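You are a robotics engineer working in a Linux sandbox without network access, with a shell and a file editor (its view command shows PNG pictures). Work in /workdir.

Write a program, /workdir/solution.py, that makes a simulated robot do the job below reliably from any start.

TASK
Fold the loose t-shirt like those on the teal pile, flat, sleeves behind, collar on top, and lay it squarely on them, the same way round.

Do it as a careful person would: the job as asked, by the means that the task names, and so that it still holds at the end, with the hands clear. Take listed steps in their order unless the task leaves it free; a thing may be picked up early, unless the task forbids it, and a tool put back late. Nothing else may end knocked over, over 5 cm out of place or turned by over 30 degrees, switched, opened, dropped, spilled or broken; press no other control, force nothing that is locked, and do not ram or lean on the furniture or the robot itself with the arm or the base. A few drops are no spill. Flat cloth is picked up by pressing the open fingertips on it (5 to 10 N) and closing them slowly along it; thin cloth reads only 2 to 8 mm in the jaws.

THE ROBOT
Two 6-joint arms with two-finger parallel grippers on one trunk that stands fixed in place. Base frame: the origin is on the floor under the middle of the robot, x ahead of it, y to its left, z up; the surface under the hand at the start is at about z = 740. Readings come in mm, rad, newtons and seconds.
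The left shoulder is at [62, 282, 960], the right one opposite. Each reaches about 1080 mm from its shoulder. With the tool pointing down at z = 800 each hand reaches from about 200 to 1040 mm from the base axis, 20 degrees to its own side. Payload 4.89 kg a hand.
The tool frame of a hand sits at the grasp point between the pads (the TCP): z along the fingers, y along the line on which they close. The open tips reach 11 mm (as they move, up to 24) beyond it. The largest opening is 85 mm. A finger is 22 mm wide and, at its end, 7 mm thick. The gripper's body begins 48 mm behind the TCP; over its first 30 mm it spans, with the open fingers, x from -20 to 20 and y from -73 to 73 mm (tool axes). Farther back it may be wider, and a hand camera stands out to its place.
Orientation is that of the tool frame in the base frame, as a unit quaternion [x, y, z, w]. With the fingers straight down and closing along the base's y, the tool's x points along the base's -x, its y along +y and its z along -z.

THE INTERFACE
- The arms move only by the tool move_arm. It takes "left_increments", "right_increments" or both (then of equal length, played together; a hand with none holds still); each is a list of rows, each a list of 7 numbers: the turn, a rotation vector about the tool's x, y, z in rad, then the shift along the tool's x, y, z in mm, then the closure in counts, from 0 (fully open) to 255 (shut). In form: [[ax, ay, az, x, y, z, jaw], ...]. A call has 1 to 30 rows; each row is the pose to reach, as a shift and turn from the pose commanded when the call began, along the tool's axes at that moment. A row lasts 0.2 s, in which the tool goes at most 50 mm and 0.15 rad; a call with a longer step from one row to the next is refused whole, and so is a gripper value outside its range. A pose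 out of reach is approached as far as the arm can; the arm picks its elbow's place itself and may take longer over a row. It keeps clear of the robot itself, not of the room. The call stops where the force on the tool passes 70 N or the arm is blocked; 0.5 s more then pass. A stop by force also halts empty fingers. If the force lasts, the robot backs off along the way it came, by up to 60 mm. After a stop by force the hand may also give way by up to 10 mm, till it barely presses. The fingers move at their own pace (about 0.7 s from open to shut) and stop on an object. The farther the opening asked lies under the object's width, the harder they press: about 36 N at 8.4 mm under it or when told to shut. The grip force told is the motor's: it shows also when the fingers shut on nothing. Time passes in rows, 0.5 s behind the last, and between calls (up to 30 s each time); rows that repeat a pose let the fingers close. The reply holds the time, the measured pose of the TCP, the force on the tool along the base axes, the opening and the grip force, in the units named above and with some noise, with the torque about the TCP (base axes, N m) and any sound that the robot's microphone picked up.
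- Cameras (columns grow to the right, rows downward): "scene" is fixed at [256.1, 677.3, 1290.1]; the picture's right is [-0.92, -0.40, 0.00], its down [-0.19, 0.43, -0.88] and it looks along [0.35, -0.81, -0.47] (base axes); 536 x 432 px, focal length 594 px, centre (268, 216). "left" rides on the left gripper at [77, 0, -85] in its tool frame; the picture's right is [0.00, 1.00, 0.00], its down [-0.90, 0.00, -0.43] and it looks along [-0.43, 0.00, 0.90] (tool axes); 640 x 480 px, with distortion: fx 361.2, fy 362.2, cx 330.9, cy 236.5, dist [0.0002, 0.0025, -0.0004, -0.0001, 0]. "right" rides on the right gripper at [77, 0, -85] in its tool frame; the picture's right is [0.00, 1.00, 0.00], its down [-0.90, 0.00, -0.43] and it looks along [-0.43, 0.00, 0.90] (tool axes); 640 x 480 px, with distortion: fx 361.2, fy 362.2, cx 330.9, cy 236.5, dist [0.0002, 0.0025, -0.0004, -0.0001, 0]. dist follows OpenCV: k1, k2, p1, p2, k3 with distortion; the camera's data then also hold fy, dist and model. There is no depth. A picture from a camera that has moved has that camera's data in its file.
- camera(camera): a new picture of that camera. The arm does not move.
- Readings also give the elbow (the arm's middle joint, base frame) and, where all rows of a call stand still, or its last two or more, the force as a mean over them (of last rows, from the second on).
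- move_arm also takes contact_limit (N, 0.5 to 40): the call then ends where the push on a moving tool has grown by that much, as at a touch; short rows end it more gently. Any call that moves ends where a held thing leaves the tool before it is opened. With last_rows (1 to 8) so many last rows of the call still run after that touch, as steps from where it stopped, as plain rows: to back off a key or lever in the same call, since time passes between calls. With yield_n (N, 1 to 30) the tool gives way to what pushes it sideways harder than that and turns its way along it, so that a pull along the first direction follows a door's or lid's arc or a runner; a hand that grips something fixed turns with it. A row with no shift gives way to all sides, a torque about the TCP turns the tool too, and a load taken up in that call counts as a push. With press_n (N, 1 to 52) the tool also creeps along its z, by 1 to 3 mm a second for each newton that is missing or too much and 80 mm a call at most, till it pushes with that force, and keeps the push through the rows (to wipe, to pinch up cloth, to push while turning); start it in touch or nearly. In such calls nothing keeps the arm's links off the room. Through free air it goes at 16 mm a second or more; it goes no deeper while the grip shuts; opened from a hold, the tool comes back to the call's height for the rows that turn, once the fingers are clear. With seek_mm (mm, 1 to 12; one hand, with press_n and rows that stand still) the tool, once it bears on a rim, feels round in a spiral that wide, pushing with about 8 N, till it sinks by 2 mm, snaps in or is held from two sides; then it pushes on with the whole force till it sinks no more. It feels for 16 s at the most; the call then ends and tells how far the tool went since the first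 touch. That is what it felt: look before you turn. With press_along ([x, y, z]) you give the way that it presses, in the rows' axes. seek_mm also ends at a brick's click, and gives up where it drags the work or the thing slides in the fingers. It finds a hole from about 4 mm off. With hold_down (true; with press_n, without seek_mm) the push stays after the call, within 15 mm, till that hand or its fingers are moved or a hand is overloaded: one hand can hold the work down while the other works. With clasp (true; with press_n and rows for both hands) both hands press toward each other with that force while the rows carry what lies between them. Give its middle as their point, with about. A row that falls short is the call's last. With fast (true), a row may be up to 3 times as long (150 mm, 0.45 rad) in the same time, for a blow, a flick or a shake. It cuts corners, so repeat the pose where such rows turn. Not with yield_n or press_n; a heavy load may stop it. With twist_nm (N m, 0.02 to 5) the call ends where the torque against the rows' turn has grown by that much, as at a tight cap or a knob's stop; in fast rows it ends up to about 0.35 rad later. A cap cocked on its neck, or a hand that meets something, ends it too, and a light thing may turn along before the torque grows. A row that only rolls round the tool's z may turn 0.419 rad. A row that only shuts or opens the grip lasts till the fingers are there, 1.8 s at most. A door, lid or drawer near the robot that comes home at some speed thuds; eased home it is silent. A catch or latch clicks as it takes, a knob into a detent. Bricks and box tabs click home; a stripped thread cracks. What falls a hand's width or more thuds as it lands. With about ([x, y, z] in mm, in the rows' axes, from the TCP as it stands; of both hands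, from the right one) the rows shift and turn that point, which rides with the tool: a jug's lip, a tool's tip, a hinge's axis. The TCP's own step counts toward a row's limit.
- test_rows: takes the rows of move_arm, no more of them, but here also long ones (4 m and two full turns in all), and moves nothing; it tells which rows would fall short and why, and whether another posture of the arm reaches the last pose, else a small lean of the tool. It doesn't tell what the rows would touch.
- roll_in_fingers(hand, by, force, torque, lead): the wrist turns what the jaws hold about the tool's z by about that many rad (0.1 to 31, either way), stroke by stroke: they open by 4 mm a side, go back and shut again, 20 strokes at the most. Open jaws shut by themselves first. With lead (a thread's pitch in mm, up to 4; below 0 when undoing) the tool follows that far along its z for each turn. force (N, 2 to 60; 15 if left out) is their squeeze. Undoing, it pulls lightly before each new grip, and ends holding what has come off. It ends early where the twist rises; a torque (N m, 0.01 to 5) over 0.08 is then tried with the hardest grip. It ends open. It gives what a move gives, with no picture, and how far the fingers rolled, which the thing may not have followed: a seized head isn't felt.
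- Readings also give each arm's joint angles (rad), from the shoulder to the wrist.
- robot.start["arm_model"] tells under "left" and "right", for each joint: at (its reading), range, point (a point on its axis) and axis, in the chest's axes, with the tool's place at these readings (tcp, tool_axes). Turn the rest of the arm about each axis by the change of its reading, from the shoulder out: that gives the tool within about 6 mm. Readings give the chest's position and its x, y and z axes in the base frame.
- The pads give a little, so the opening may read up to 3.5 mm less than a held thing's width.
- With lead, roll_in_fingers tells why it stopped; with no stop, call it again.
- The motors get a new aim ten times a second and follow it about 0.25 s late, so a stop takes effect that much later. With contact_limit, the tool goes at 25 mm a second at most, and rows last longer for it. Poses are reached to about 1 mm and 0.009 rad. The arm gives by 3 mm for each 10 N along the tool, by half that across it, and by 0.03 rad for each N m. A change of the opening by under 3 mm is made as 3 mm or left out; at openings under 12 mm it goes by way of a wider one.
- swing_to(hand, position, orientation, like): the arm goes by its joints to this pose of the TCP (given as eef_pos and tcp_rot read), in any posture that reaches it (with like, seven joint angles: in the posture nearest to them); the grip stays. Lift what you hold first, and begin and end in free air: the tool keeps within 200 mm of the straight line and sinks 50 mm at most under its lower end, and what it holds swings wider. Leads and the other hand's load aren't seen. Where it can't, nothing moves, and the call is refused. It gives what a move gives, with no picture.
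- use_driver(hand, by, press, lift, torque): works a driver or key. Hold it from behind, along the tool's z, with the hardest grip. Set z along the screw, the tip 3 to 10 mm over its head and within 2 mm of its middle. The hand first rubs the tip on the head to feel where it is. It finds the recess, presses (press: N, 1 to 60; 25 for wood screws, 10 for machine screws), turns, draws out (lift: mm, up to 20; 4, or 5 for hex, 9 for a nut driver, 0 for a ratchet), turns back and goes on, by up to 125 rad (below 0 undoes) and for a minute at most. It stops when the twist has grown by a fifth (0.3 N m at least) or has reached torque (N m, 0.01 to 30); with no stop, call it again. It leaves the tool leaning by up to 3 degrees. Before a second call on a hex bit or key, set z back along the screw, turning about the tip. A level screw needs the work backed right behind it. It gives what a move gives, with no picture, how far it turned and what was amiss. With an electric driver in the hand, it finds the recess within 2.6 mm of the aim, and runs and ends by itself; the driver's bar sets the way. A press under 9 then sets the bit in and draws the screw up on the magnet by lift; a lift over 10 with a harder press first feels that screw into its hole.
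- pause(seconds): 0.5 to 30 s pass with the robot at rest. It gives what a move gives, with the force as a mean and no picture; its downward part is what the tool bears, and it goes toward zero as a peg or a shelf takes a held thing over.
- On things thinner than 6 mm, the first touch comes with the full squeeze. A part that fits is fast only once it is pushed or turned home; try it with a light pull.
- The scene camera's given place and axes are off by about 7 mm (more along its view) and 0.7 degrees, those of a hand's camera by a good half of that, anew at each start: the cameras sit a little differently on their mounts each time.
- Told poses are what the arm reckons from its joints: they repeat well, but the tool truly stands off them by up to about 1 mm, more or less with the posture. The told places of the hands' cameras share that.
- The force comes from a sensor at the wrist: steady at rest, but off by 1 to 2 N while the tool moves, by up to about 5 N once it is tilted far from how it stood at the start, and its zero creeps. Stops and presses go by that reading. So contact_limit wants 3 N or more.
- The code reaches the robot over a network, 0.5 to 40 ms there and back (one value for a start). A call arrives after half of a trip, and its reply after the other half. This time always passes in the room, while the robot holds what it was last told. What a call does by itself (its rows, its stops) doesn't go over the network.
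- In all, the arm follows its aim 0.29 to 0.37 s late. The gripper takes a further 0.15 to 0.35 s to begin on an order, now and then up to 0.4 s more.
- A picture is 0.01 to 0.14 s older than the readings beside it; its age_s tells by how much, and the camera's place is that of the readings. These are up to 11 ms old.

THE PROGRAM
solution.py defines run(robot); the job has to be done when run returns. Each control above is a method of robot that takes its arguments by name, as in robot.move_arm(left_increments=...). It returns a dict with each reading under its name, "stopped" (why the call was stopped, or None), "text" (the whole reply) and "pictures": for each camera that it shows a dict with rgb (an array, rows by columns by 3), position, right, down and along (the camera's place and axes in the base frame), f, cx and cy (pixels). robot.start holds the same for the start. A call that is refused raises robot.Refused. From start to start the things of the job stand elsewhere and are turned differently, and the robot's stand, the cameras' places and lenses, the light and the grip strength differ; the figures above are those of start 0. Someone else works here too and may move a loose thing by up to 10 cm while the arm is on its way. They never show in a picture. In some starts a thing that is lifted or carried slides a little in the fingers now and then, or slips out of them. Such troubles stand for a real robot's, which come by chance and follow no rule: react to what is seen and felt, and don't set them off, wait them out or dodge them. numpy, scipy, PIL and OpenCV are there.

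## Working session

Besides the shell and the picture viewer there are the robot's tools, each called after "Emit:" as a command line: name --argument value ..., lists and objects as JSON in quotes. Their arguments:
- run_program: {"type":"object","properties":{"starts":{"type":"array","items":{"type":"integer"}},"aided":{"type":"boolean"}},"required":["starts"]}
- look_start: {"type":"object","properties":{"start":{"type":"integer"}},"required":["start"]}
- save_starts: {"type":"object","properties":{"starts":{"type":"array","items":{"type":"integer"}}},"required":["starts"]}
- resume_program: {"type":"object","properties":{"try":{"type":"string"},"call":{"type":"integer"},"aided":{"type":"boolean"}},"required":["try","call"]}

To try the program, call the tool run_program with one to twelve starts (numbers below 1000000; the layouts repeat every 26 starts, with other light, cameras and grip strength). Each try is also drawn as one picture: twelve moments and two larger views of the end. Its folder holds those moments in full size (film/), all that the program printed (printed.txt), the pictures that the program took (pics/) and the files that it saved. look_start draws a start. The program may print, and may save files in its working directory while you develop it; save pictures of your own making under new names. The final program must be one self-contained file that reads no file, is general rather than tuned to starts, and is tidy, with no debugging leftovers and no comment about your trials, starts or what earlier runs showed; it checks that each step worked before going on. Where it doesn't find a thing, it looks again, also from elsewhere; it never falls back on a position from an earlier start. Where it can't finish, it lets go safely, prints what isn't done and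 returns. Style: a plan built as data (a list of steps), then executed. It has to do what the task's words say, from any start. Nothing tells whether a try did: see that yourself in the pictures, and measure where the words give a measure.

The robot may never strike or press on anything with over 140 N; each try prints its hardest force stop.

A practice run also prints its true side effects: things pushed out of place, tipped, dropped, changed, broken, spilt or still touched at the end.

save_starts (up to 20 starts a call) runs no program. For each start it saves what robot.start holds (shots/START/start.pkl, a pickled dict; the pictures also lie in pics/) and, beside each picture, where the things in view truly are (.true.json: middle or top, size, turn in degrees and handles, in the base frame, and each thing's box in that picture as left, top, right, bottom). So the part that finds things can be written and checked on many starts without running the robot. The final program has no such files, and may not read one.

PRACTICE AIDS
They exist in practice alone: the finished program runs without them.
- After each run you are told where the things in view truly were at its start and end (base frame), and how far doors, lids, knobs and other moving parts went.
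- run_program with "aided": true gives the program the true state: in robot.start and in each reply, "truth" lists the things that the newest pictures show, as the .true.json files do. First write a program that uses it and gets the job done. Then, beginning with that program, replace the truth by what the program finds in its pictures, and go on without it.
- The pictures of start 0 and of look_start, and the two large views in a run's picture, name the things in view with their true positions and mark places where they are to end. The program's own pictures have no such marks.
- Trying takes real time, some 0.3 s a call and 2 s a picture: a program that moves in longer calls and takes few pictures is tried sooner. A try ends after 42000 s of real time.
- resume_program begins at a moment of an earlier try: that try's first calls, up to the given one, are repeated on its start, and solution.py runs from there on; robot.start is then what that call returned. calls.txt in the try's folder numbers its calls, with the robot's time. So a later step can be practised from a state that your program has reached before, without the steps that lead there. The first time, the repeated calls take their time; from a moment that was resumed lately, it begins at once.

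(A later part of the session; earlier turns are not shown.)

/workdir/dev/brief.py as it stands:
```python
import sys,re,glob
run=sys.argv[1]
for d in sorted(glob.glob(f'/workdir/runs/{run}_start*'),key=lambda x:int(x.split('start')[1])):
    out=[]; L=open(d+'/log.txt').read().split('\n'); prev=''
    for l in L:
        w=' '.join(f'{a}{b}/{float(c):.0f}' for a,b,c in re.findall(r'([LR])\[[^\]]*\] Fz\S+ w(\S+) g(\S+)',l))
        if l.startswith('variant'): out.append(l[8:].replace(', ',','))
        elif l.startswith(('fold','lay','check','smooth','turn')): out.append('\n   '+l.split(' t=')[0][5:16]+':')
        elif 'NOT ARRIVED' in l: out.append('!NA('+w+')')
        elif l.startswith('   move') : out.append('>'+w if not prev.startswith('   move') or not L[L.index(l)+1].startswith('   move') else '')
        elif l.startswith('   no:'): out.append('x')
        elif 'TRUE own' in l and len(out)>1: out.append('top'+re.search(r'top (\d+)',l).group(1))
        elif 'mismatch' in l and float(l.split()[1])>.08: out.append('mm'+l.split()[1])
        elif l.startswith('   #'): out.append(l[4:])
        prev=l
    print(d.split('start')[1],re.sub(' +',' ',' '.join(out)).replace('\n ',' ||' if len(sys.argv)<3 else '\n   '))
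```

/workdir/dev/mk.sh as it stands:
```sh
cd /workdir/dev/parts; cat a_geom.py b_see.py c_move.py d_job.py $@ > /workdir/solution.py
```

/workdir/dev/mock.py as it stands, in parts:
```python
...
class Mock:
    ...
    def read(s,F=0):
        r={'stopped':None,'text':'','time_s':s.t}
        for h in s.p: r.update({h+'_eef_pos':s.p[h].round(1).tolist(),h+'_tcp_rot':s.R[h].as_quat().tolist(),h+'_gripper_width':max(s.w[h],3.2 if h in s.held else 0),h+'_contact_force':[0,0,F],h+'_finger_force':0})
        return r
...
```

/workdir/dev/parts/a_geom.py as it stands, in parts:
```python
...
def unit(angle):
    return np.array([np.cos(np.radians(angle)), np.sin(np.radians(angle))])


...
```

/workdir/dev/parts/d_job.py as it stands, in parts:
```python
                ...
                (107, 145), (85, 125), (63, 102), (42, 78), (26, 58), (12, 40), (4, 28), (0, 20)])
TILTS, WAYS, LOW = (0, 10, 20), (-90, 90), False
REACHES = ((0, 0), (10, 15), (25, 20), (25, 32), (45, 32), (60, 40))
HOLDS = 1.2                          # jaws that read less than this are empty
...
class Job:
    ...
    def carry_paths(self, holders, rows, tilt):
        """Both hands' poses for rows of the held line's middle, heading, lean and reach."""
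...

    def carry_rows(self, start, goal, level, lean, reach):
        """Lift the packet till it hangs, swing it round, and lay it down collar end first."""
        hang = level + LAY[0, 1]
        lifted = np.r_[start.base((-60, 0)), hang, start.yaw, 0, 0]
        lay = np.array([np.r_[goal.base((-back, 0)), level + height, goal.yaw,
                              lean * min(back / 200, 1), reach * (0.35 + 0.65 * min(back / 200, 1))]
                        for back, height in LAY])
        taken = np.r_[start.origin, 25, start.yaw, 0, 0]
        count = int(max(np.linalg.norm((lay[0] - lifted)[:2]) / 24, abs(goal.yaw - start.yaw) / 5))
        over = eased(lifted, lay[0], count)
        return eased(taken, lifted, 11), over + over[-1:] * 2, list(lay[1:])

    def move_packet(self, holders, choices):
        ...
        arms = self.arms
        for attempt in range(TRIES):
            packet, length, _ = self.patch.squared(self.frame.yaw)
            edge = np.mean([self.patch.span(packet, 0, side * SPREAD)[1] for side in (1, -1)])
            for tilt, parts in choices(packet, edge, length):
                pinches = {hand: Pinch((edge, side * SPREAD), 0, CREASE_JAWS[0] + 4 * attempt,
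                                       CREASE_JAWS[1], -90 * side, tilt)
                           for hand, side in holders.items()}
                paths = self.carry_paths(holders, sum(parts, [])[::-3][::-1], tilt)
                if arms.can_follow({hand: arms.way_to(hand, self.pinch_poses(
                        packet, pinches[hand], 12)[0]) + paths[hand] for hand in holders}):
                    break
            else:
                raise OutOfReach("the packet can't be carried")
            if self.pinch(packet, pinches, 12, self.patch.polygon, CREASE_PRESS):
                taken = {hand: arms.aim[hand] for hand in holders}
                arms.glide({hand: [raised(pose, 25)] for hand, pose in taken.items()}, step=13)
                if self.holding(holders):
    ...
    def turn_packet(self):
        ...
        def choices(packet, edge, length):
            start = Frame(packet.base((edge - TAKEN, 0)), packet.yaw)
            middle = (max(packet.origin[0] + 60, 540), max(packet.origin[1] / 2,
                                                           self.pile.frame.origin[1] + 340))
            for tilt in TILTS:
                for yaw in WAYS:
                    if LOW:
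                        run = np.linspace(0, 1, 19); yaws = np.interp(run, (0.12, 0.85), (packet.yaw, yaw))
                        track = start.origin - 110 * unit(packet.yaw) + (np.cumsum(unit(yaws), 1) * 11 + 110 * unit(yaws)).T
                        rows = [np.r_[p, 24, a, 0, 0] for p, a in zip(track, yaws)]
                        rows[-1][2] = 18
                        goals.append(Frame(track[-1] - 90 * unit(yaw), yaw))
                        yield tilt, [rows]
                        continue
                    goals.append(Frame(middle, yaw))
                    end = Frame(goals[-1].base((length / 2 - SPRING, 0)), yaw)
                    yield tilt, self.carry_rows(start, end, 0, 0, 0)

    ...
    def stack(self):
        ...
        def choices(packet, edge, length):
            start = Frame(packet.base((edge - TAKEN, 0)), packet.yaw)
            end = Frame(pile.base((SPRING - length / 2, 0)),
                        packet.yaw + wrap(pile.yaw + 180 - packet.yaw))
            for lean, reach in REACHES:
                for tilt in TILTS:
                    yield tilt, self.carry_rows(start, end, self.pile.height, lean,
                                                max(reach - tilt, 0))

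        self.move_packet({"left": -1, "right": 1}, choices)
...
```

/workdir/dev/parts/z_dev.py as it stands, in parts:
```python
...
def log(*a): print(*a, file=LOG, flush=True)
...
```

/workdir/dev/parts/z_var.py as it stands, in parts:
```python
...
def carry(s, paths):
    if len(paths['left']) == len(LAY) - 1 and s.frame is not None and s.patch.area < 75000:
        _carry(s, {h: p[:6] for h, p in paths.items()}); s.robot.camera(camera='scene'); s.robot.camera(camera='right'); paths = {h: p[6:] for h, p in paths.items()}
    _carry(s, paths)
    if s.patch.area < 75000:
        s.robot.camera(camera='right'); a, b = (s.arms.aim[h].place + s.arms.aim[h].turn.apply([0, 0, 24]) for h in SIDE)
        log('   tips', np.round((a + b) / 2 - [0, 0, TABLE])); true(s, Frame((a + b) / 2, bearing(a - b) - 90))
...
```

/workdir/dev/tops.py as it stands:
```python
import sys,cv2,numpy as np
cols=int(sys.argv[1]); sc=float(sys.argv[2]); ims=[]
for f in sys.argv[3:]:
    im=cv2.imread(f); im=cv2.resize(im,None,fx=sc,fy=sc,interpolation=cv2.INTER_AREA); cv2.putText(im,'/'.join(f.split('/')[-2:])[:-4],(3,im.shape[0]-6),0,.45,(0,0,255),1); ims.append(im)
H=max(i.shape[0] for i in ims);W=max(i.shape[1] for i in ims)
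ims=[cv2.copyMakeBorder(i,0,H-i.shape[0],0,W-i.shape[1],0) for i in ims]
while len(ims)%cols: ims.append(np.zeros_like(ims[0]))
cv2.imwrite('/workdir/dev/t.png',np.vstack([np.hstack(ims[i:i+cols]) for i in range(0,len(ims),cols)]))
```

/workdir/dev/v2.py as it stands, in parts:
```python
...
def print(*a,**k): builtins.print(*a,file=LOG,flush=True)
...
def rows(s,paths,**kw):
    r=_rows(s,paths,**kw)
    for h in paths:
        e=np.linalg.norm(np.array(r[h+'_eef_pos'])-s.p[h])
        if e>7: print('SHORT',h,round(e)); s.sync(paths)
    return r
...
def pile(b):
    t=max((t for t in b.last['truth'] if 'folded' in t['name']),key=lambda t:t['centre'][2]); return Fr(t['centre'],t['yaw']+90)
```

```bash
cd /workdir; sed -i "s/s.frame is not None and s.patch.area < 75000/s.patch is not None and s.patch.area < 75000/; s/^    if s.patch.area < 75000/    if s.patch is not None and s.patch.area < 75000/" dev/parts/z_var.py
cat > dev/mockall.sh <<'E'
cd /workdir; (python3 dev/mock.py 0,1,2,3,4,5,6,7,8,9,10,11,12 > /tmp/a.txt 2>&1 & python3 dev/mock.py 13,14,15,16,17,18,19,20,21,22,23,24,25 > /tmp/b.txt 2>&1; wait); cat /tmp/a.txt /tmp/b.txt | cut -c1-160 | tail -32
for s in $(seq 0 25); do echo $s $(sed -n '/^turn/,$p' /tmp/m/000_start$s/log.txt | grep -E '#|no:' | sed 's/.*no:.*arms.*/A/; s/.*no:.*/x/; s/yaw.lean.reach//'); done
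E
sh dev/mk.sh z_dev.py z_var.py; sh dev/mockall.sh
```

```text
0 t=107 [-149. -106.] [103. 104.] []
1 t=100 [-148. -104.] [104. 104.] []
2 t=106 [-142. -106.] [110. 104.] ["t81 short row 0 arms (-1, 'w3', 'w2')", "t82 short row 0 arms (-1, 'w3', 'w2')", "t83 short row 0 arms (-1, 'w3', 'w2')"]
Stopped: the packet can't be carried. Not done: lay the shirt on the pile; check the pile
3 t=74 [-295.  142.] [ -8. 448.] []
4 t=107 [-161. -106.] [ 91. 105.] ["t96 short row 6 arms (-6, 'w3', 'sh')", "t98 short row 0 arms (-18, 'w2', 'sh')", "t99 short row 0 arms (-32, 'w3', 'sh')", 
Stopped: the packet can't be carried. Not done: lay the shirt on the pile; check the pile
5 t=75 [-7. 95.] [252. 380.] []
6 t=106 [-149. -105.] [102. 105.] []
Stopped: the packet can't be carried. Not done: lay the shirt on the pile; check the pile
7 t=75 [-76. 160.] [193. 455.] []
8 t=117 [-142. -105.] [110. 106.] []
9 t=99 [-143. -104.] [109. 105.] []
10 t=107 [-160. -105.] [ 92. 106.] ["t96 short row 6 arms (-4, 'w2', 'upper')", "t98 short row 0 arms (-13, 'w2', 'sh')", "t99 short row 0 arms (-24, 'w2', 'upp
11 t=99 [-160. -106.] [ 93. 105.] []
12 t=106 [-149. -105.] [101. 105.] []
13 t=100 [-161. -106.] [108. 106.] []
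14 t=108 [-154. -105.] [115. 106.] []
15 t=101 [-154. -107.] [116. 105.] []
16 t=106 [-159. -105.] [ 92. 105.] []
17 t=100 [-161. -105.] [ 93. 106.] []
18 t=107 [-149. -105.] [102. 106.] []
19 t=100 [-151. -106.] [102. 104.] []
20 t=108 [-166. -106.] [126. 105.] []
21 t=101 [-145. -106.] [108. 104.] []
22 t=106 [-160. -105.] [ 91. 105.] ["t98 short row 0 arms (-11, 'w1', 'upper')", "t99 short row 0 arms (-23, 'w2', 'upper')"]
23 t=100 [-180. -106.] [111. 106.] []
24 t=107 [-151. -107.] [102. 106.] []
Stopped: the packet can't be carried. Not done: lay the shirt on the pile; check the pile
25 t=75 [-30. 151.] [183. 403.] []
0 A A # tilt 10 [-90. 0. 0.] # tilt 0 [-90. 0. 0.] A # tilt 10 [-90. 0. 0.] # tilt 10 [-157. 0. 0.]
1 # tilt 0 [-6. 0. 0.] A # tilt 10 [-188. 0. 0.]
2 A A # tilt 10 [-90. 0. 0.] x x x x x x x x x # tilt 0 [-193. 25. 32.]
3 # tilt 0 [-4. 0. 0.] A x x A x x A x x A x x A x x A x x
4 A A # tilt 10 [-90. 0. 0.] A # tilt 10 [-173. 0. 0.]
5 # tilt 0 [-5. 0. 0.] # tilt 0 [-90. 0. 0.] A # tilt 10 [-90. 0. 0.] x # tilt 20 [-90. 0. 0.] x # tilt 0 [-90. 0. 0.] A # tilt 10 [-90. 0. 0.] x # tilt 20 [-90. 0. 0.] x # tilt 0 [-90. 0. 0.] A # tilt 10 [-90. 0. 0.] x # tilt 20 [-90. 0. 0.] x # tilt 0 [-90. 0. 0.] A # tilt 10 [-90. 0. 0.] x # tilt 20 [-90. 0. 0.] x # tilt 0 [-90. 0. 0.] A # tilt 10 [-90. 0. 0.] x # tilt 20 [-90. 0. 0.] x # tilt 0 [-90. 0. 0.] A # tilt 10 [-90. 0. 0.] x # tilt 20 [-90. 0. 0.] x
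6 A A # tilt 10 [-90. 0. 0.] A x x A x # tilt 20 [-163. 10. 0.]
7 # tilt 0 [1. 0. 0.] x x x x x x x x x x x x x x x x x x
8 A A # tilt 10 [-90. 0. 0.] x x # tilt 20 [-184. 0. 0.]
9 # tilt 0 [-11. 0. 0.] A x x A x x A # tilt 10 [-91. 0. 0.] # tilt 10 [-175. 25. 10.]
10 A A # tilt 10 [-90. 0. 0.] A x x A x x A x x A A # tilt 20 [-182. 25. 12.]
11 # tilt 0 [2. 0. 0.] A x x A # tilt 10 [-91. 0. 0.] # tilt 10 [-177. 10. 5.]
12 A A # tilt 10 [-90. 0. 0.] A x # tilt 20 [-150. 0. 0.]
13 # tilt 0 [3. 0. 0.] A x # tilt 20 [-188. 0. 0.]
14 A # tilt 0 [90. 0. 0.] A # tilt 10 [192. 0. 0.]
15 # tilt 0 [-9. 0. 0.] A x x A x x A # tilt 10 [-192. 25. 10.]
16 A A # tilt 10 [-90. 0. 0.] # tilt 0 [-90. 0. 0.] A # tilt 10 [-90. 0. 0.] # tilt 10 [-161. 0. 0.]
17 # tilt 0 [7. 0. 0.] A x x A x x A # tilt 10 [-91. 0. 0.] # tilt 10 [-179. 25. 10.]
18 A A # tilt 10 [-90. 0. 0.] A x x A x x A x x A x x A # tilt 10 [-200. 45. 22.]
19 # tilt 0 [9. 0. 0.] A x # tilt 20 [-182. 0. 0.]
20 A # tilt 0 [90. 0. 0.] A # tilt 10 [195. 0. 0.]
21 # tilt 0 [-10. 0. 0.] A x x A x x A # tilt 10 [-196. 25. 10.]
22 A A # tilt 10 [-90. 0. 0.] A # tilt 10 [-91. 0. 0.] # tilt 10 [-154. 0. 0.]
23 # tilt 0 [-6. 0. 0.] A x x A x x A # tilt 10 [-203. 25. 10.]
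24 A A # tilt 10 [-90. 0. 0.] A x x A x x A # tilt 10 [-190. 25. 10.]
25 # tilt 0 [8. 0. 0.] A x x A x x A x x A x x A x x A x x
```

```bash
cd /workdir; for s in 3 5 7 25; do echo == $s; sed -n '/^turn/,$p' /tmp/m/000_start$s/log.txt | grep -E 'no:|tips' | head -7 | cut -c1-100; done
```

```text
== 3
   tips [ 469. -263.   18.]
   no: short row 1 arms (-2, 'w3', 'w2')
   no: right short row 1 reach 18
   no: right short row 1 reach 18
   no: short row 1 arms (-2, 'w3', 'w2')
   no: right short row 1 reach 18
   no: right short row 1 reach 18
== 5
   tips [ 501. -259.   18.]
   no: short row 1 arms (-1, 'w3', 'w2')
   no: right short row 1 reach 18
   no: right short row 1 reach 18
   no: short row 1 arms (-1, 'w3', 'w2')
   no: right short row 1 reach 18
   no: right short row 1 reach 18
== 7
   tips [ 580. -242.   18.]
   no: right short row 1 reach 13
   no: right short row 1 reach 13
   no: right short row 1 reach 14
   no: right short row 1 reach 13
   no: right short row 1 reach 13
   no: right short row 1 reach 14
== 25
   tips [ 480. -261.   18.]
   no: short row 1 arms (-3, 'w3', 'w2')
   no: right short row 1 reach 20
   no: right short row 1 reach 20
   no: short row 1 arms (-3, 'w3', 'w2')
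   no: right short row 1 reach 20
   no: right short row 1 reach 20
```

```bash
cd /workdir; python3 - <<'E'
s=open('dev/parts/d_job.py').read()
s=s.replace("TILTS, WAYS, LOW = (0, 10, 20), (-90, 90), False","TILTS, WAYS, LOW = (10, 18), (-93, 93), False")
s=s.replace("for yaw in WAYS:","for yaw in WAYS[::-1 if LOW and packet.origin[1] < 50 else 1]:")
s=s.replace("def carry_rows(self, start, goal, level, lean, reach):","def carry_rows(self, start, goal, level, lean=0, reach=0, near=0):")
s=s.replace("lean * min(back / 200, 1), reach * (0.35 + 0.65 * min(back / 200, 1))]","np.interp(back, (0, 200), (near, lean)),\n                              np.interp(back, (0, 200), (reach / 3, reach))]")
s=s.replace("self.carry_rows(start, end, 0, 0, 0)","self.carry_rows(start, end, 0)")
s=s.replace('''            for lean, reach in REACHES:
                for tilt in TILTS:
                    yield tilt, self.carry_rows(start, end, self.pile.height, lean,
                                                max(reach - tilt, 0))
''','''            for near in (0, -15, -30)[int(end.origin[0] < 345):]:
                for lean, reach in REACHES:
                    for tilt in TILTS:
                        yield tilt, self.carry_rows(start, end, self.pile.height, lean,
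                                                    max(reach - tilt, 0), near)
''')
s=s.replace('''                paths = self.carry_paths(holders, sum(parts, [])[::-3][::-1], tilt)
''','''                rows = sum(parts, [])
                beyond = rows[-1] + np.r_[25 * unit(rows[-1][3]), 40, 0, 0, 0]
                paths = self.carry_paths(holders, rows[::-3][::-1] + [beyond], tilt)
''')
s=s.replace("REACHES = ((0, 0), (10, 15), (25, 20), (25, 32), (45, 32), (60, 40))","REACHES = ((10, 15), (25, 22), (25, 32), (45, 32), (60, 40))")
open('dev/parts/d_job.py','w').write(s)
E
sh dev/mk.sh z_dev.py z_var.py; sh dev/mockall.sh
```

```text
0 t=108 [-151. -106.] [102. 105.] []
1 t=100 [-150. -104.] [102. 104.] []
2 t=106 [-142. -106.] [110. 104.] []
3 t=102 [-143. -106.] [108. 104.] []
4 t=107 [-160. -106.] [ 91. 106.] ["t99 short row 2 arms (-7, 'w3', 'sh')"]
5 t=101 [-160. -106.] [ 91. 105.] []
6 t=106 [-151. -106.] [101. 105.] []
Stopped: the packet can't be carried. Not done: turn the folded shirt; lay the shirt on the pile; check the pile
7 t=59 [-232.  296.] [ 63. 566.] []
8 t=117 [-142. -106.] [110. 106.] []
9 t=100 [-143. -105.] [109. 104.] []
10 t=107 [-161. -107.] [ 92. 107.] []
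11 t=99 [-160. -106.] [ 93. 106.] []
12 t=106 [-150. -105.] [101. 104.] []
13 t=100 [-161. -106.] [108. 106.] []
14 t=107 [-154. -106.] [115. 106.] []
15 t=102 [-154. -106.] [116. 105.] []
16 t=106 [-159. -105.] [ 92. 104.] []
17 t=99 [-161. -106.] [ 93. 106.] []
18 t=107 [-151. -106.] [102. 105.] []
19 t=100 [-151. -105.] [102. 104.] []
20 t=107 [-164. -105.] [127. 105.] []
21 t=101 [-144. -106.] [110. 105.] []
22 t=107 [-159. -105.] [ 93. 105.] []
23 t=101 [-180. -106.] [111. 106.] []
24 t=107 [-151. -106.] [102. 105.] []
25 t=102 [-151. -108.] [101. 106.] []
0 # tilt 10 [-93. 0. 0.] # tilt 10 [-157. 10. 5.]
1 # tilt 10 [-6. 0. 0.] # tilt 10 [-188. 10. 5.]
2 # tilt 10 [-93. 0. 0.] x x x x # tilt 10 [-193. 25. 22.]
3 # tilt 10 [-4. 0. 0.] x x x x x x x x # tilt 10 [158. 60. 30.]
4 # tilt 10 [-93. 0. 0.] # tilt 10 [-173. 10. 5.]
5 # tilt 10 [-5. 0. 0.] # tilt 10 [192. 10. 5.]
6 # tilt 10 [-93. 0. 0.] x x # tilt 10 [-163. 25. 12.]
7 x x x x
8 # tilt 10 [-93. 0. 0.] # tilt 10 [-184. 10. 5.]
9 # tilt 10 [-11. 0. 0.] x x # tilt 10 [-175. 25. 12.]
10 # tilt 10 [-93. 0. 0.] x x x x # tilt 10 [-182. 25. 22.]
11 # tilt 10 [2. 0. 0.] # tilt 10 [-177. 10. 5.]
12 # tilt 10 [-93. 0. 0.] x x # tilt 10 [-150. 25. 12.]
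13 # tilt 10 [3. 0. 0.] # tilt 10 [-188. 10. 5.]
14 # tilt 10 [-93. 0. 0.] # tilt 10 [-168. 10. 5.]
15 # tilt 10 [-9. 0. 0.] x x # tilt 10 [-192. 25. 12.]
16 # tilt 10 [-93. 0. 0.] # tilt 10 [-161. 10. 5.]
17 # tilt 10 [7. 0. 0.] x x # tilt 10 [-94. 0. 0.] # tilt 10 [-179. 25. 12.]
18 # tilt 10 [-93. 0. 0.] x x x x x x # tilt 10 [-200. 45. 22.]
19 # tilt 10 [9. 0. 0.] # tilt 10 [-94. 0. 0.] # tilt 10 [-182. 10. 5.]
20 # tilt 10 [-93. 0. 0.] # tilt 10 [-165. 10. 5.]
21 # tilt 10 [-10. 0. 0.] x x # tilt 10 [-196. 25. 12.]
22 # tilt 10 [-93. 0. 0.] # tilt 10 [-93. 0. 0.] # tilt 10 [-94. 0. 0.] # tilt 10 [-154. 10. 5.]
23 # tilt 10 [-6. 0. 0.] x x # tilt 10 [-203. 25. 12.]
24 # tilt 10 [-93. 0. 0.] x x # tilt 10 [-190. 25. 12.]
25 # tilt 10 [8. 0. 0.] # tilt 10 [93. 0. 0.] # tilt 10 [180. 10. 5.]
```

Emit:
run_program --starts '[108,109,110,159,112,113,114,115,116,117,118,119]' --aided true

```text
start 108: the program ran to its end; ended at 102 s after 107 calls; force stops 0; side effects: none; picture: runs/012_start108/film.png
truly, at the start (base frame, mm): teal t-shirt middle [490.0, 95.0, 742.0], its own corners (two of the hem, then the upper outer ends) [[239.0, -99.0, 742.0], [222.0, 265.0, 742.0], [604.0, 376.0, 743.0], [630.0, -173.0, 743.0]], the middle of its top edge [714.0, 106.0, 742.0], 100% lying open; folded teal t-shirt middle [380.0, -396.0, 771.0], turned -83.0 degrees; folded teal t-shirt middle [392.0, -386.0, 750.0], turned -86.0 degrees
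truly, at the end (base frame, mm): teal t-shirt middle [536.0, 27.0, 752.0], its own corners (two of the hem, then the upper outer ends) [[492.0, 146.0, 754.0], [602.0, 129.0, 757.0], [516.0, 68.0, 749.0], [476.0, 30.0, 749.0]], the middle of its top edge [541.0, 145.0, 748.0], 30% lying open
Stopped: the packet can't be carried. Not done: lay the shirt on the pile; check the pile

start 109: the program ran to its end; ended at 118 s after 102 calls; force stops 0; side effects: none; picture: runs/012_start109/film.png
truly, at the start (base frame, mm): teal t-shirt middle [547.0, -29.0, 742.0], its own corners (two of the hem, then the upper outer ends) [[271.0, -186.0, 742.0], [306.0, 177.0, 742.0], [699.0, 233.0, 743.0], [648.0, -314.0, 743.0]], the middle of its top edge [770.0, -50.0, 742.0], 100% lying open; folded teal t-shirt middle [431.0, -448.0, 771.0], turned -78.0 degrees; folded teal t-shirt middle [442.0, -436.0, 750.0], turned -80.0 degrees
truly, at the end (base frame, mm): teal t-shirt middle [412.0, -451.0, 793.0], its own corners (two of the hem, then the upper outer ends) [[526.0, -370.0, 792.0], [554.0, -468.0, 796.0], [433.0, -503.0, 799.0], [382.0, -396.0, 790.0]], the middle of its top edge [509.0, -424.0, 787.0], 30% lying open

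start 110: the program ran to its end; ended at 124 s after 114 calls; force stops 0; side effects: none; picture: runs/012_start110/film.png
truly, at the start (base frame, mm): teal t-shirt middle [531.0, 20.0, 742.0], its own corners (two of the hem, then the upper outer ends) [[277.0, -170.0, 742.0], [266.0, 194.0, 742.0], [649.0, 299.0, 743.0], [666.0, -250.0, 743.0]], the middle of its top edge [755.0, 27.0, 742.0], 100% lying open; folded teal t-shirt middle [510.0, -477.0, 771.0], turned -73.0 degrees; folded teal t-shirt middle [520.0, -464.0, 750.0], turned -75.0 degrees
truly, at the end (base frame, mm): teal t-shirt middle [505.0, -488.0, 791.0], its own corners (two of the hem, then the upper outer ends) [[623.0, -394.0, 784.0], [638.0, -518.0, 797.0], [564.0, -487.0, 787.0], [547.0, -454.0, 786.0]], the middle of its top edge [607.0, -462.0, 787.0], 33% lying open; folded teal t-shirt middle [520.0, -464.0, 750.0], turned -75.0 degrees

start 159: the program ran to its end; ended at 124 s after 112 calls; force stops 0; side effects: none; picture: runs/012_start159/film.png
truly, at the start (base frame, mm): teal t-shirt middle [497.0, -31.0, 742.0], its own corners (two of the hem, then the upper outer ends) [[224.0, -192.0, 742.0], [252.0, 172.0, 742.0], [645.0, 233.0, 743.0], [602.0, -314.0, 743.0]], the middle of its top edge [720.0, -48.0, 742.0], 100% lying open; folded teal t-shirt middle [499.0, -508.0, 771.0], turned -112.0 degrees; folded teal t-shirt middle [509.0, -505.0, 750.0], turned -114.0 degrees
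truly, at the end (base frame, mm): teal t-shirt middle [487.0, -511.0, 792.0], its own corners (two of the hem, then the upper outer ends) [[616.0, -523.0, 796.0], [580.0, -605.0, 792.0], [532.0, -527.0, 786.0], [516.0, -442.0, 790.0]], the middle of its top edge [590.0, -555.0, 789.0], 31% lying open; folded teal t-shirt middle [499.0, -508.0, 771.0], turned -112.0 degrees; folded teal t-shirt middle [509.0, -505.0, 750.0], turned -114.0 degrees

start 112: the program ran to its end; ended at 129 s after 113 calls; force stops 0; side effects: none; picture: runs/012_start112/film.png
truly, at the start (base frame, mm): teal t-shirt middle [643.0, 125.0, 742.0], its own corners (two of the hem, then the upper outer ends) [[404.0, -84.0, 742.0], [365.0, 279.0, 743.0], [740.0, 411.0, 743.0], [798.0, -134.0, 743.0]], the middle of its top edge [866.0, 149.0, 742.0], 100% lying open; folded teal t-shirt middle [507.0, -329.0, 771.0], turned -94.0 degrees; folded teal t-shirt middle [516.0, -330.0, 750.0], turned -97.0 degrees
truly, at the end (base frame, mm): teal t-shirt middle [485.0, -330.0, 792.0], its own corners (two of the hem, then the upper outer ends) [[592.0, -336.0, 798.0], [614.0, -416.0, 799.0], [530.0, -321.0, 787.0], [479.0, -279.0, 790.0]], the middle of its top edge [592.0, -336.0, 802.0], 30% lying open; folded teal t-shirt middle [507.0, -329.0, 771.0], turned -94.0 degrees; folded teal t-shirt middle [516.0, -330.0, 750.0], turned -97.0 degrees

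start 113: the program ran to its end; ended at 123 s after 106 calls; force stops 0; side effects: none; picture: runs/012_start113/film.png
truly, at the start (base frame, mm): teal t-shirt middle [623.0, 97.0, 742.0], its own corners (two of the hem, then the upper outer ends) [[332.0, -31.0, 742.0], [404.0, 327.0, 742.0], [801.0, 341.0, 743.0], [694.0, -197.0, 743.0]], the middle of its top edge [842.0, 53.0, 742.0], 100% lying open; folded teal t-shirt middle [579.0, -391.0, 771.0], turned -85.0 degrees; folded teal t-shirt middle [591.0, -382.0, 750.0], turned -87.0 degrees
truly, at the end (base frame, mm): teal t-shirt middle [548.0, -396.0, 794.0], its own corners (two of the hem, then the upper outer ends) [[680.0, -377.0, 798.0], [683.0, -425.0, 800.0], [551.0, -437.0, 794.0], [544.0, -353.0, 790.0]], the middle of its top edge [637.0, -386.0, 796.0], 29% lying open; folded teal t-shirt middle [579.0, -391.0, 771.0], turned -85.0 degrees; folded teal t-shirt middle [591.0, -382.0, 750.0], turned -87.0 degrees

start 114: the program ran to its end; ended at 124 s after 116 calls; force stops 0; side effects: none; picture: runs/012_start114/film.png
truly, at the start (base frame, mm): teal t-shirt middle [482.0, -89.0, 742.0], its own corners (two of the hem, then the upper outer ends) [[219.0, -267.0, 742.0], [226.0, 98.0, 742.0], [614.0, 183.0, 743.0], [604.0, -366.0, 743.0]], the middle of its top edge [706.0, -93.0, 742.0], 100% lying open; folded teal t-shirt middle [404.0, -559.0, 771.0], turned -92.0 degrees; folded teal t-shirt middle [413.0, -557.0, 750.0], turned -94.0 degrees
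truly, at the end (base frame, mm): teal t-shirt middle [384.0, -568.0, 793.0], its own corners (two of the hem, then the upper outer ends) [[531.0, -540.0, 788.0], [525.0, -623.0, 796.0], [415.0, -599.0, 786.0], [298.0, -527.0, 796.0]], the middle of its top edge [458.0, -546.0, 793.0], 32% lying open; folded teal t-shirt middle [404.0, -559.0, 771.0], turned -92.0 degrees; folded teal t-shirt middle [413.0, -557.0, 750.0], turned -94.0 degrees

start 115: the program ran to its end; ended at 117 s after 102 calls; force stops 0; side effects: none; picture: runs/012_start115/film.png
truly, at the start (base frame, mm): teal t-shirt middle [568.0, 101.0, 742.0], its own corners (two of the hem, then the upper outer ends) [[314.0, -89.0, 742.0], [303.0, 275.0, 742.0], [686.0, 380.0, 743.0], [703.0, -169.0, 743.0]], the middle of its top edge [792.0, 108.0, 742.0], 100% lying open; folded teal t-shirt middle [568.0, -345.0, 771.0], turned -87.0 degrees; folded teal t-shirt middle [578.0, -339.0, 750.0], turned -90.0 degrees
truly, at the end (base frame, mm): teal t-shirt middle [566.0, -351.0, 790.0], its own corners (two of the hem, then the upper outer ends) [[692.0, -291.0, 785.0], [700.0, -408.0, 787.0], [633.0, -385.0, 787.0], [583.0, -271.0, 790.0]], the middle of its top edge [668.0, -354.0, 788.0], 33% lying open; folded teal t-shirt middle [566.0, -345.0, 771.0], turned -87.0 degrees; folded teal t-shirt middle [576.0, -339.0, 750.0], turned -90.0 degrees

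start 116: the program ran to its end; ended at 125 s after 114 calls; force stops 0; side effects: none; picture: runs/012_start116/film.png
truly, at the start (base frame, mm): teal t-shirt middle [595.0, 33.0, 742.0], its own corners (two of the hem, then the upper outer ends) [[336.0, -150.0, 742.0], [335.0, 215.0, 742.0], [721.0, 308.0, 743.0], [723.0, -241.0, 743.0]], the middle of its top edge [819.0, 34.0, 742.0], 100% lying open; folded teal t-shirt middle [534.0, -488.0, 771.0], turned -60.0 degrees; folded teal t-shirt middle [540.0, -480.0, 750.0], turned -62.0 degrees
truly, at the end (base frame, mm): teal t-shirt middle [527.0, -498.0, 791.0], its own corners (two of the hem, then the upper outer ends) [[615.0, -381.0, 791.0], [693.0, -527.0, 758.0], [638.0, -515.0, 787.0], [494.0, -424.0, 790.0]], the middle of its top edge [604.0, -446.0, 808.0], 34% lying open

start 117: the program ran to its end; ended at 118 s after 115 calls; force stops 0; side effects: none; picture: runs/012_start117/film.png
truly, at the start (base frame, mm): teal t-shirt middle [531.0, 143.0, 742.0], its own corners (two of the hem, then the upper outer ends) [[280.0, -51.0, 742.0], [263.0, 314.0, 742.0], [645.0, 423.0, 743.0], [670.0, -125.0, 743.0]], the middle of its top edge [755.0, 154.0, 742.0], 100% lying open; folded teal t-shirt middle [365.0, -282.0, 771.0], turned -98.0 degrees; folded teal t-shirt middle [374.0, -286.0, 750.0], turned -100.0 degrees
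truly, at the end (base frame, mm): teal t-shirt middle [357.0, -278.0, 793.0], its own corners (two of the hem, then the upper outer ends) [[488.0, -233.0, 795.0], [471.0, -352.0, 792.0], [404.0, -270.0, 787.0], [381.0, -208.0, 790.0]], the middle of its top edge [466.0, -297.0, 788.0], 30% lying open; folded teal t-shirt middle [365.0, -282.0, 771.0], turned -98.0 degrees; folded teal t-shirt middle [374.0, -286.0, 750.0], turned -100.0 degrees

start 118: the program ran to its end; ended at 129 s after 114 calls; force stops 0; side effects: none; picture: runs/012_start118/film.png
truly, at the start (base frame, mm): teal t-shirt middle [517.0, 92.0, 742.0], its own corners (two of the hem, then the upper outer ends) [[241.0, -65.0, 742.0], [276.0, 298.0, 742.0], [670.0, 353.0, 743.0], [617.0, -193.0, 743.0]], the middle of its top edge [740.0, 71.0, 742.0], 100% lying open; folded teal t-shirt middle [476.0, -411.0, 771.0], turned -78.0 degrees; folded teal t-shirt middle [487.0, -398.0, 750.0], turned -81.0 degrees
truly, at the end (base frame, mm): teal t-shirt middle [448.0, -419.0, 792.0], its own corners (two of the hem, then the upper outer ends) [[586.0, -351.0, 796.0], [579.0, -449.0, 798.0], [478.0, -397.0, 787.0], [415.0, -357.0, 791.0]], the middle of its top edge [545.0, -395.0, 787.0], 33% lying open; folded teal t-shirt middle [476.0, -411.0, 771.0], turned -78.0 degrees; folded teal t-shirt middle [487.0, -398.0, 750.0], turned -81.0 degrees

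start 119: the program ran to its end; ended at 153 s after 138 calls; force stops 0; side effects: none; picture: runs/012_start119/film.png
truly, at the start (base frame, mm): teal t-shirt middle [494.0, 63.0, 742.0], its own corners (two of the hem, then the upper outer ends) [[208.0, -76.0, 742.0], [267.0, 284.0, 742.0], [663.0, 313.0, 743.0], [575.0, -229.0, 743.0]], the middle of its top edge [715.0, 27.0, 742.0], 100% lying open; folded teal t-shirt middle [469.0, -423.0, 771.0], turned -102.0 degrees; folded teal t-shirt middle [479.0, -427.0, 750.0], turned -104.0 degrees
truly, at the end (base frame, mm): teal t-shirt middle [449.0, -422.0, 793.0], its own corners (two of the hem, then the upper outer ends) [[595.0, -413.0, 799.0], [549.0, -532.0, 796.0], [490.0, -426.0, 786.0], [459.0, -378.0, 792.0]], the middle of its top edge [548.0, -434.0, 789.0], 31% lying open; folded teal t-shirt middle [469.0, -423.0, 771.0], turned -102.0 degrees; folded teal t-shirt middle [479.0, -427.0, 750.0], turned -104.0 degrees
```

```bash
cd /workdir; python3 dev/brief.py 012 | sed 's/||the left.*||the collar/||collar/' | cut -c1-330; L="108 109 110 159 112 113 114 115 116 117 118 119"; python3 dev/tops.py 6 0.8 $(for s in 109 159 113 115 117 119; do ls runs/012_start$s/end.png; done) $(for s in 110 112 114 116 118; do ls runs/012_start$s/end.png; done)
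```

```text
108 (24,7) (28,7) 30 | 24 (32,8) 7 8 0 | hang (36,-3)  ||collar : x >L6.1/14 R2.3/23 >L5.2/22 R2.3/22  ||the folded : top34 >L7.6/17 R7.1/20 >L7.6/16 R7.1/20 top271 >L7.1/16 R6.7/19 top270 tilt 10 yaw/lean/reach [-93. 0. 0.] >L7.1/16 R6.7/19 >L7.1/16 R6.7/19 top41 top31  ||he shirt on: x x x x x x x x x x x x x x x x x x x x
109 (24,7) (28,7) 30 | 22 (32,13) 0 8 0 | low (36,-3)  ||collar : >L4.1/36 R2.2/12 >L3.7/36 R2.2/12  ||the folded : top41 >L6.7/27 R7.8/16 tilt 10 yaw/lean/reach [-3. 0. 0.] >L6.3/26 R7.8/15 top40 top34  ||he shirt on: >L7.0/29 R5.9/24 >L7.0/28 R5.9/25 top320 >L6.7/28 R5.5/24 top319 tilt 10 yaw/lean/reach [193. 10. 5.] >L6.7/28 
110 (24,7) (28,7) 30 | 24 (32,9) 0 9 0 | hang (30,-4)  ||collar : >L4.5/35 R2.1/6 >L3.9/35 R2.1/6  ||the folded : top45 >L6.9/19 R6.0/8 >L6.9/19 R6.0/7 top269 >L6.3/18 R5.7/5 top268 tilt 10 yaw/lean/reach [-93. 0. 0.] >L6.3/17 R5.7/5 >L6.3/18 R5.7/5 top38 top37  ||he shirt on: x x >L3.6/35 R5.1/35 >L3.6/35 R5.1/35 top312 >L3.6/3
112 (24,7) (28,7) 30 | 22 (32,13) 0 8 30 | hang (40,3)  ||collar : >L3.8/31 R2.6/8 >L3.8/30 R2.6/8  ||the folded : top59 >L6.7/19 R7.0/14 >L6.7/18 R7.0/14 top272 >L6.4/18 R6.7/13 top270 tilt 10 yaw/lean/reach [-93. 0. 0.] >L6.4/18 R6.7/13 >L6.4/18 R6.7/13 top40 top37  ||he shirt on: >L7.7/26 R7.0/19 >L7.7/27 R7.0/19 top319 >L7.0
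113 (24,7) (28,7) 30 | 24 (32,9) 0 9 30 | low (40,3)  ||collar : x >L3.2/3 R2.4/30 >L2.4/30 R2.4/30  ||the folded : top41 >L7.6/25 R6.4/17 tilt 10 yaw/lean/reach [-9. 0. 0.] >L6.8/24 R6.0/17 top42 top37  ||he shirt on: x x >L7.2/24 R7.6/22 >L7.2/24 R7.6/22 top328 >L7.2/24 R7.6/21 top327 tilt 10 yaw/lean/reach [-175. 25. 12.] >L7
114 (24,6) (27,7) 20 | 24 (32,8) 7 8 0 | hang (36,-3)  ||collar : x >L5.9/8 R1.6/35 >L4.1/35 R1.6/35  ||the folded : top49 mm0.09 >L5.9/20 R5.9/24 >L5.9/20 R5.9/24 top267 >L5.1/35 R4.3/35 top265 tilt 10 yaw/lean/reach [-93. 0. 0.] >L5.1/35 R4.3/35 >L5.1/35 R4.3/35 top51 top48  ||he shirt on: x x x x mm0.12 mm0.09 >L7.6/28 R5.9/1
115 (24,6) (27,7) 20 | 22 (32,13) 0 8 0 | low (36,-3)  ||collar : >L2.4/39 R3.1/7 >L2.4/38 R3.1/7  ||the folded : top39 >L3.7/43 R5.4/28 tilt 10 yaw/lean/reach [7. 0. 0.] >L3.7/42 R5.1/26 top34 top36  ||he shirt on: >L7.1/8 R7.1/6 >L7.1/8 R7.1/6 top300 tilt 10 yaw/lean/reach [-93. 0. 0.] >L6.8/6 R6.8/6 top300 tilt 10 yaw/lean/re
116 (24,6) (27,7) 20 | 24 (32,9) 0 9 0 | hang (30,-4)  ||collar : >L2.4/31 R1.6/31 >L2.4/31 R1.6/31  ||the folded : top49 >L4.4/30 R6.8/14 >L4.4/31 R6.8/14 top268 >L4.0/29 R6.4/13 top265 tilt 10 yaw/lean/reach [-93. 0. 0.] >L4.0/29 R6.4/13 >L4.0/30 R6.4/13 top36 top34  ||he shirt on: x x >L6.4/25 R3.2/31 >L6.4/26 R3.2/31 top313 
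117 (24,6) (27,7) 20 | 24 (32,8) 7 8 30 | low (30,-4)  ||collar : x x >L4.8/38 R2.0/38 >L4.4/38 R2.0/38  ||the folded : top37 >L6.8/9 R5.1/23 tilt 10 yaw/lean/reach [4. 0. 0.] >L6.5/7 R4.1/38 top35 top34  ||he shirt on: x x x x x x x x x x >L6.5/7 R6.8/7 >L6.5/6 R6.8/7 top309 >L5.4/4 R6.5/5 top309 tilt 10 yaw/lean/reach [-188. 1
118 (24,6) (27,7) 20 | 22 (32,13) 0 8 30 | hang (40,3)  ||collar : x x >L2.9/6 R2.2/27 >L2.9/6 R2.2/28  ||the folded : top33 mm0.10 >L7.9/24 R6.5/16 >L7.9/24 R6.5/16 top271 >L7.6/23 R5.0/28 top271 tilt 10 yaw/lean/reach [-93. 0. 0.] >L7.6/23 R5.0/28 >L7.6/23 R5.0/28 top41 top41  ||he shirt on: >L7.6/21 R7.9/26 >L7.6/21 R7.9/26 t
119 (24,6) (27,7) 20 | 24 (32,9) 0 9 30 | low (40,3)  ||collar : x x >L2.1/26 R0.0/25 >L2.1/27 R0.0/25 top28 x >L3.6/31 R0.0/25 >L3.6/30 R0.0/25 top31 >L4.8/30 R3.6/31 >L4.4/30 R3.6/31  ||the folded : top58 >L7.2/21 R7.6/18 tilt 10 yaw/lean/reach [-5. 0. 0.] >L6.8/22 R7.2/16 top55 top56  ||he shirt on: x x >L7.6/17 R7.6/27 >L7.6
159 (24,7) (28,7) 30 | 24 (32,8) 7 8 30 | low (30,-4)  ||collar : x >L4.8/19 R1.9/29 >L4.3/18 R1.9/29  ||the folded : top33 >L4.3/29 R4.1/29 tilt 10 yaw/lean/reach [-2. 0. 0.] >L4.1/29 R3.6/29 top35 top32  ||he shirt on: x x x x x x x x >L6.7/6 R6.5/8 >L6.7/7 R6.5/8 top311 >L6.0/4 R4.3/29 top304 tilt 10 yaw/lean/reach [158. 60. 
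```

View /workdir/dev/t.png

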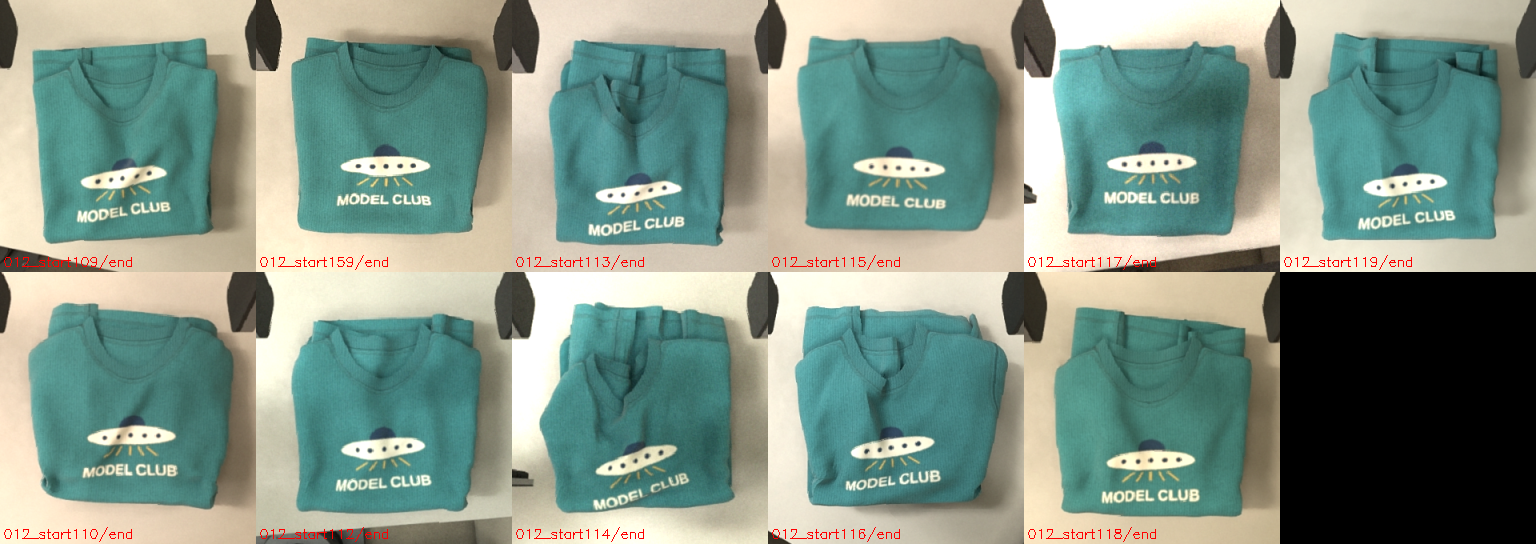

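```bash
cd /workdir; cat > dev/trace.py <<'E'
import sys,re,glob,ast,numpy as np
run=sys.argv[1]
for d in sorted(glob.glob(f'/workdir/runs/{run}_start*'),key=lambda x:int(x.split('start')[1])):
    L=open(d+'/log.txt').read().split('\n'); out=[]; on=False; tips=None
    for l in L:
        if l.startswith('turn'): on=True
        if not on: continue
        if l.startswith(('lay','check')): out.append('||')
        if 'tips' in l: tips=l
        m=re.search(r'TRUE own (\[\[.*?\]\]) neck (\[.*?\]) top (\S+) box (\[\[.*?\]\])',l)
        if m:
            own,neck,box=(np.array(ast.literal_eval(m.group(i))) for i in(1,2,4)); top=float(m.group(3))
            if tips:
                h=float(tips.replace(']','').split()[-1]); tips=None
                if h>200 and out[-1][0]!='H': out.append('H(hem %d,%d neck %d; v %d,%d)'%(h-own[0,2],h-own[1,2],h-neck[2],own[0,1],own[1,1]))
                continue
            out.append('[hem %d,%d v%d,%d neck %d,%d box %d..%d %d..%d top %d]'%(own[0,0],own[1,0],own[0,1],own[1,1],*neck[:2],box[:,0].min(),box[:,0].max(),box[:,1].min(),box[:,1].max(),top))
    print(d.split('start')[1],' '.join(out))
E
python3 dev/trace.py 012; grep -m3 -A0 'no:' <(sed -n '/^lay/,$p' runs/012_start108/log.txt) | cut -c1-170;  sed -n '/^lay/,$p' runs/012_start108/log.txt | grep no: | tail -4 | cut -c1-170; python3 dev/tops.py 6 0.75 $(for s in 109 159 113 115 117 119; do ls runs/012_start$s/look*.png | tail -2 | head -1; done) $(for s in 109 159 113 115 117 119; do ls runs/012_start$s/look*.png | tail -1; done) $(for s in 108 110 112 114 116 118; do ls runs/012_start$s/look3.png; done)  $(for s in 108 110 112 114 116 118; do ls runs/012_start$s/look4.png; done)
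```

```text
108 [hem -69,-68 v-54,50 neck -78,-9 box -78..159 -113..123 top 34] H(hem 222,214 neck 207; v -50,47) [hem -48,62 v100,83 neck 1,99 box -117..114 -129..104 top 31] ||
109 [hem -117,-107 v-31,63 neck -107,3 box -128..115 -110..117 top 41] [hem 46,-47 v-114,-114 neck 12,-100 box -114..108 -122..120 top 34] || H(hem 222,229 neck 191; v 53,-37) || [hem 110,116 v58,-44 neck 82,9 box -130..122 -110..121 top 75]
110 [hem -115,-114 v-56,38 neck -118,-12 box -120..110 -109..107 top 45] H(hem 241,226 neck 206; v -35,61) [hem -37,72 v121,94 neck 10,101 box -111..137 -130..119 top 37] || H(hem 246,229 neck 206; v 42,-62) || [hem 133,112 v49,-74 neck 98,-11 box -125..129 -120..107 top 79]
112 [hem -109,-115 v-51,48 neck -11,17 box -127..121 -118..122 top 59] H(hem 207,208 neck 191; v -23,90) [hem -19,100 v97,99 neck 2,90 box -109..141 -125..110 top 37] || H(hem 195,220 neck 184; v 25,-67) || [hem 85,113 v1,-77 neck 85,1 box -127..110 -116..101 top 75]
113 [hem -82,-60 v-19,68 neck -52,11 box -97..171 -124..124 top 41] [hem -21,66 v119,107 neck 6,88 box -103..123 -122..128 top 37] || H(hem 214,212 neck 168; v 27,-47) || [hem 104,102 v5,-43 neck 60,0 box -129..119 -109..103 top 77]
114 [hem -76,-69 v-18,67 neck -58,-1 box -85..154 -90..130 top 49] H(hem 244,236 neck 183; v -13,62) [hem -94,74 v108,112 neck -10,86 box -105..138 -119..116 top 48] || H(hem 238,235 neck 176; v 42,-50) || [hem 124,120 v26,-58 neck 51,17 box -132..130 -120..92 top 78]
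115 [hem -112,-114 v-56,57 neck -106,-13 box -120..114 -109..120 top 39] [hem -41,75 v120,109 neck 5,107 box -117..126 -116..128 top 36] || H(hem 227,229 neck 195; v 47,-64) || [hem 123,126 v50,-68 neck 96,-12 box -116..126 -114..111 top 74]
116 [hem -111,-113 v-49,52 neck -68,5 box -119..124 -103..120 top 49] H(hem 238,238 neck 194; v -55,54) [hem -67,76 v124,118 neck 2,94 box -117..127 -122..123 top 34] || H(hem 244,252 neck 200; v 62,-90) || [hem 127,122 v54,-111 neck 85,3 box -121..127 -111..115 top 75]
117 [hem -25,-26 v-29,55 neck -25,4 box -34..207 -94..120 top 37] [hem -29,55 v123,116 neck 4,118 box -108..111 -106..133 top 34] || H(hem 239,234 neck 208; v 41,-52) || [hem 113,113 v67,-53 neck 100,0 box -119..113 -105..120 top 75]
118 [hem -35,-22 v-38,85 neck -17,2 box -48..207 -132..129 top 33] H(hem 242,210 neck 184; v -24,83) [hem -38,76 v109,98 neck 5,84 box -118..138 -128..99 top 41] || H(hem 232,204 neck 173; v 43,-64) || [hem 120,94 v38,-56 neck 71,3 box -131..127 -117..112 top 73]
119 [hem -121,-111 v-44,72 neck -1,13 box -130..115 -109..126 top 58] [hem -37,76 v118,110 neck 18,-8 box -104..130 -121..128 top 56] || H(hem 231,209 neck 183; v 34,-76) || [hem 121,100 v38,-88 neck 79,7 box -126..129 -112..102 top 79]
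159 [hem -71,-63 v-36,57 neck -76,-2 box -81..153 -115..115 top 33] [hem 42,-54 v-116,-112 neck 8,-121 box -113..105 -123..106 top 32] || H(hem 231,225 neck 212; v 37,-57) || [hem 116,113 v32,-58 neck 104,-8 box -116..123 -114..106 top 80]
   no: left hand would fall short: row 18 (row 18: the arm would meet the other arm; short by 37.0 mm and 0.0 rad; another posture of the arm reach
   no: left hand would fall short: row 17 (row 17: the arm would meet the other arm; short by 24.0 mm and 0.035 rad; another posture of the arm rea
   no: left hand would fall short: row 18 (row 18: the arm would meet the other arm; short by 37.0 mm and 0.0 rad; another posture of the arm reach
   no: left hand would fall short: row 18 (row 18: the arm would meet the other arm; short by 15.0 mm and 0.0 rad; another posture of the arm reach
   no: left hand would fall short: row 18 (row 18: the arm would meet the other arm; short by 22.0 mm and 0.0 rad; another posture of the arm reach
   no: left hand would fall short: row 18 (row 18: the arm would meet the other arm; short by 15.0 mm and 0.0 rad; another posture of the arm reach
   no: left hand would fall short: row 18 (row 18: the arm would meet the other arm; short by 22.0 mm and 0.0 rad; another posture of the arm reach
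```

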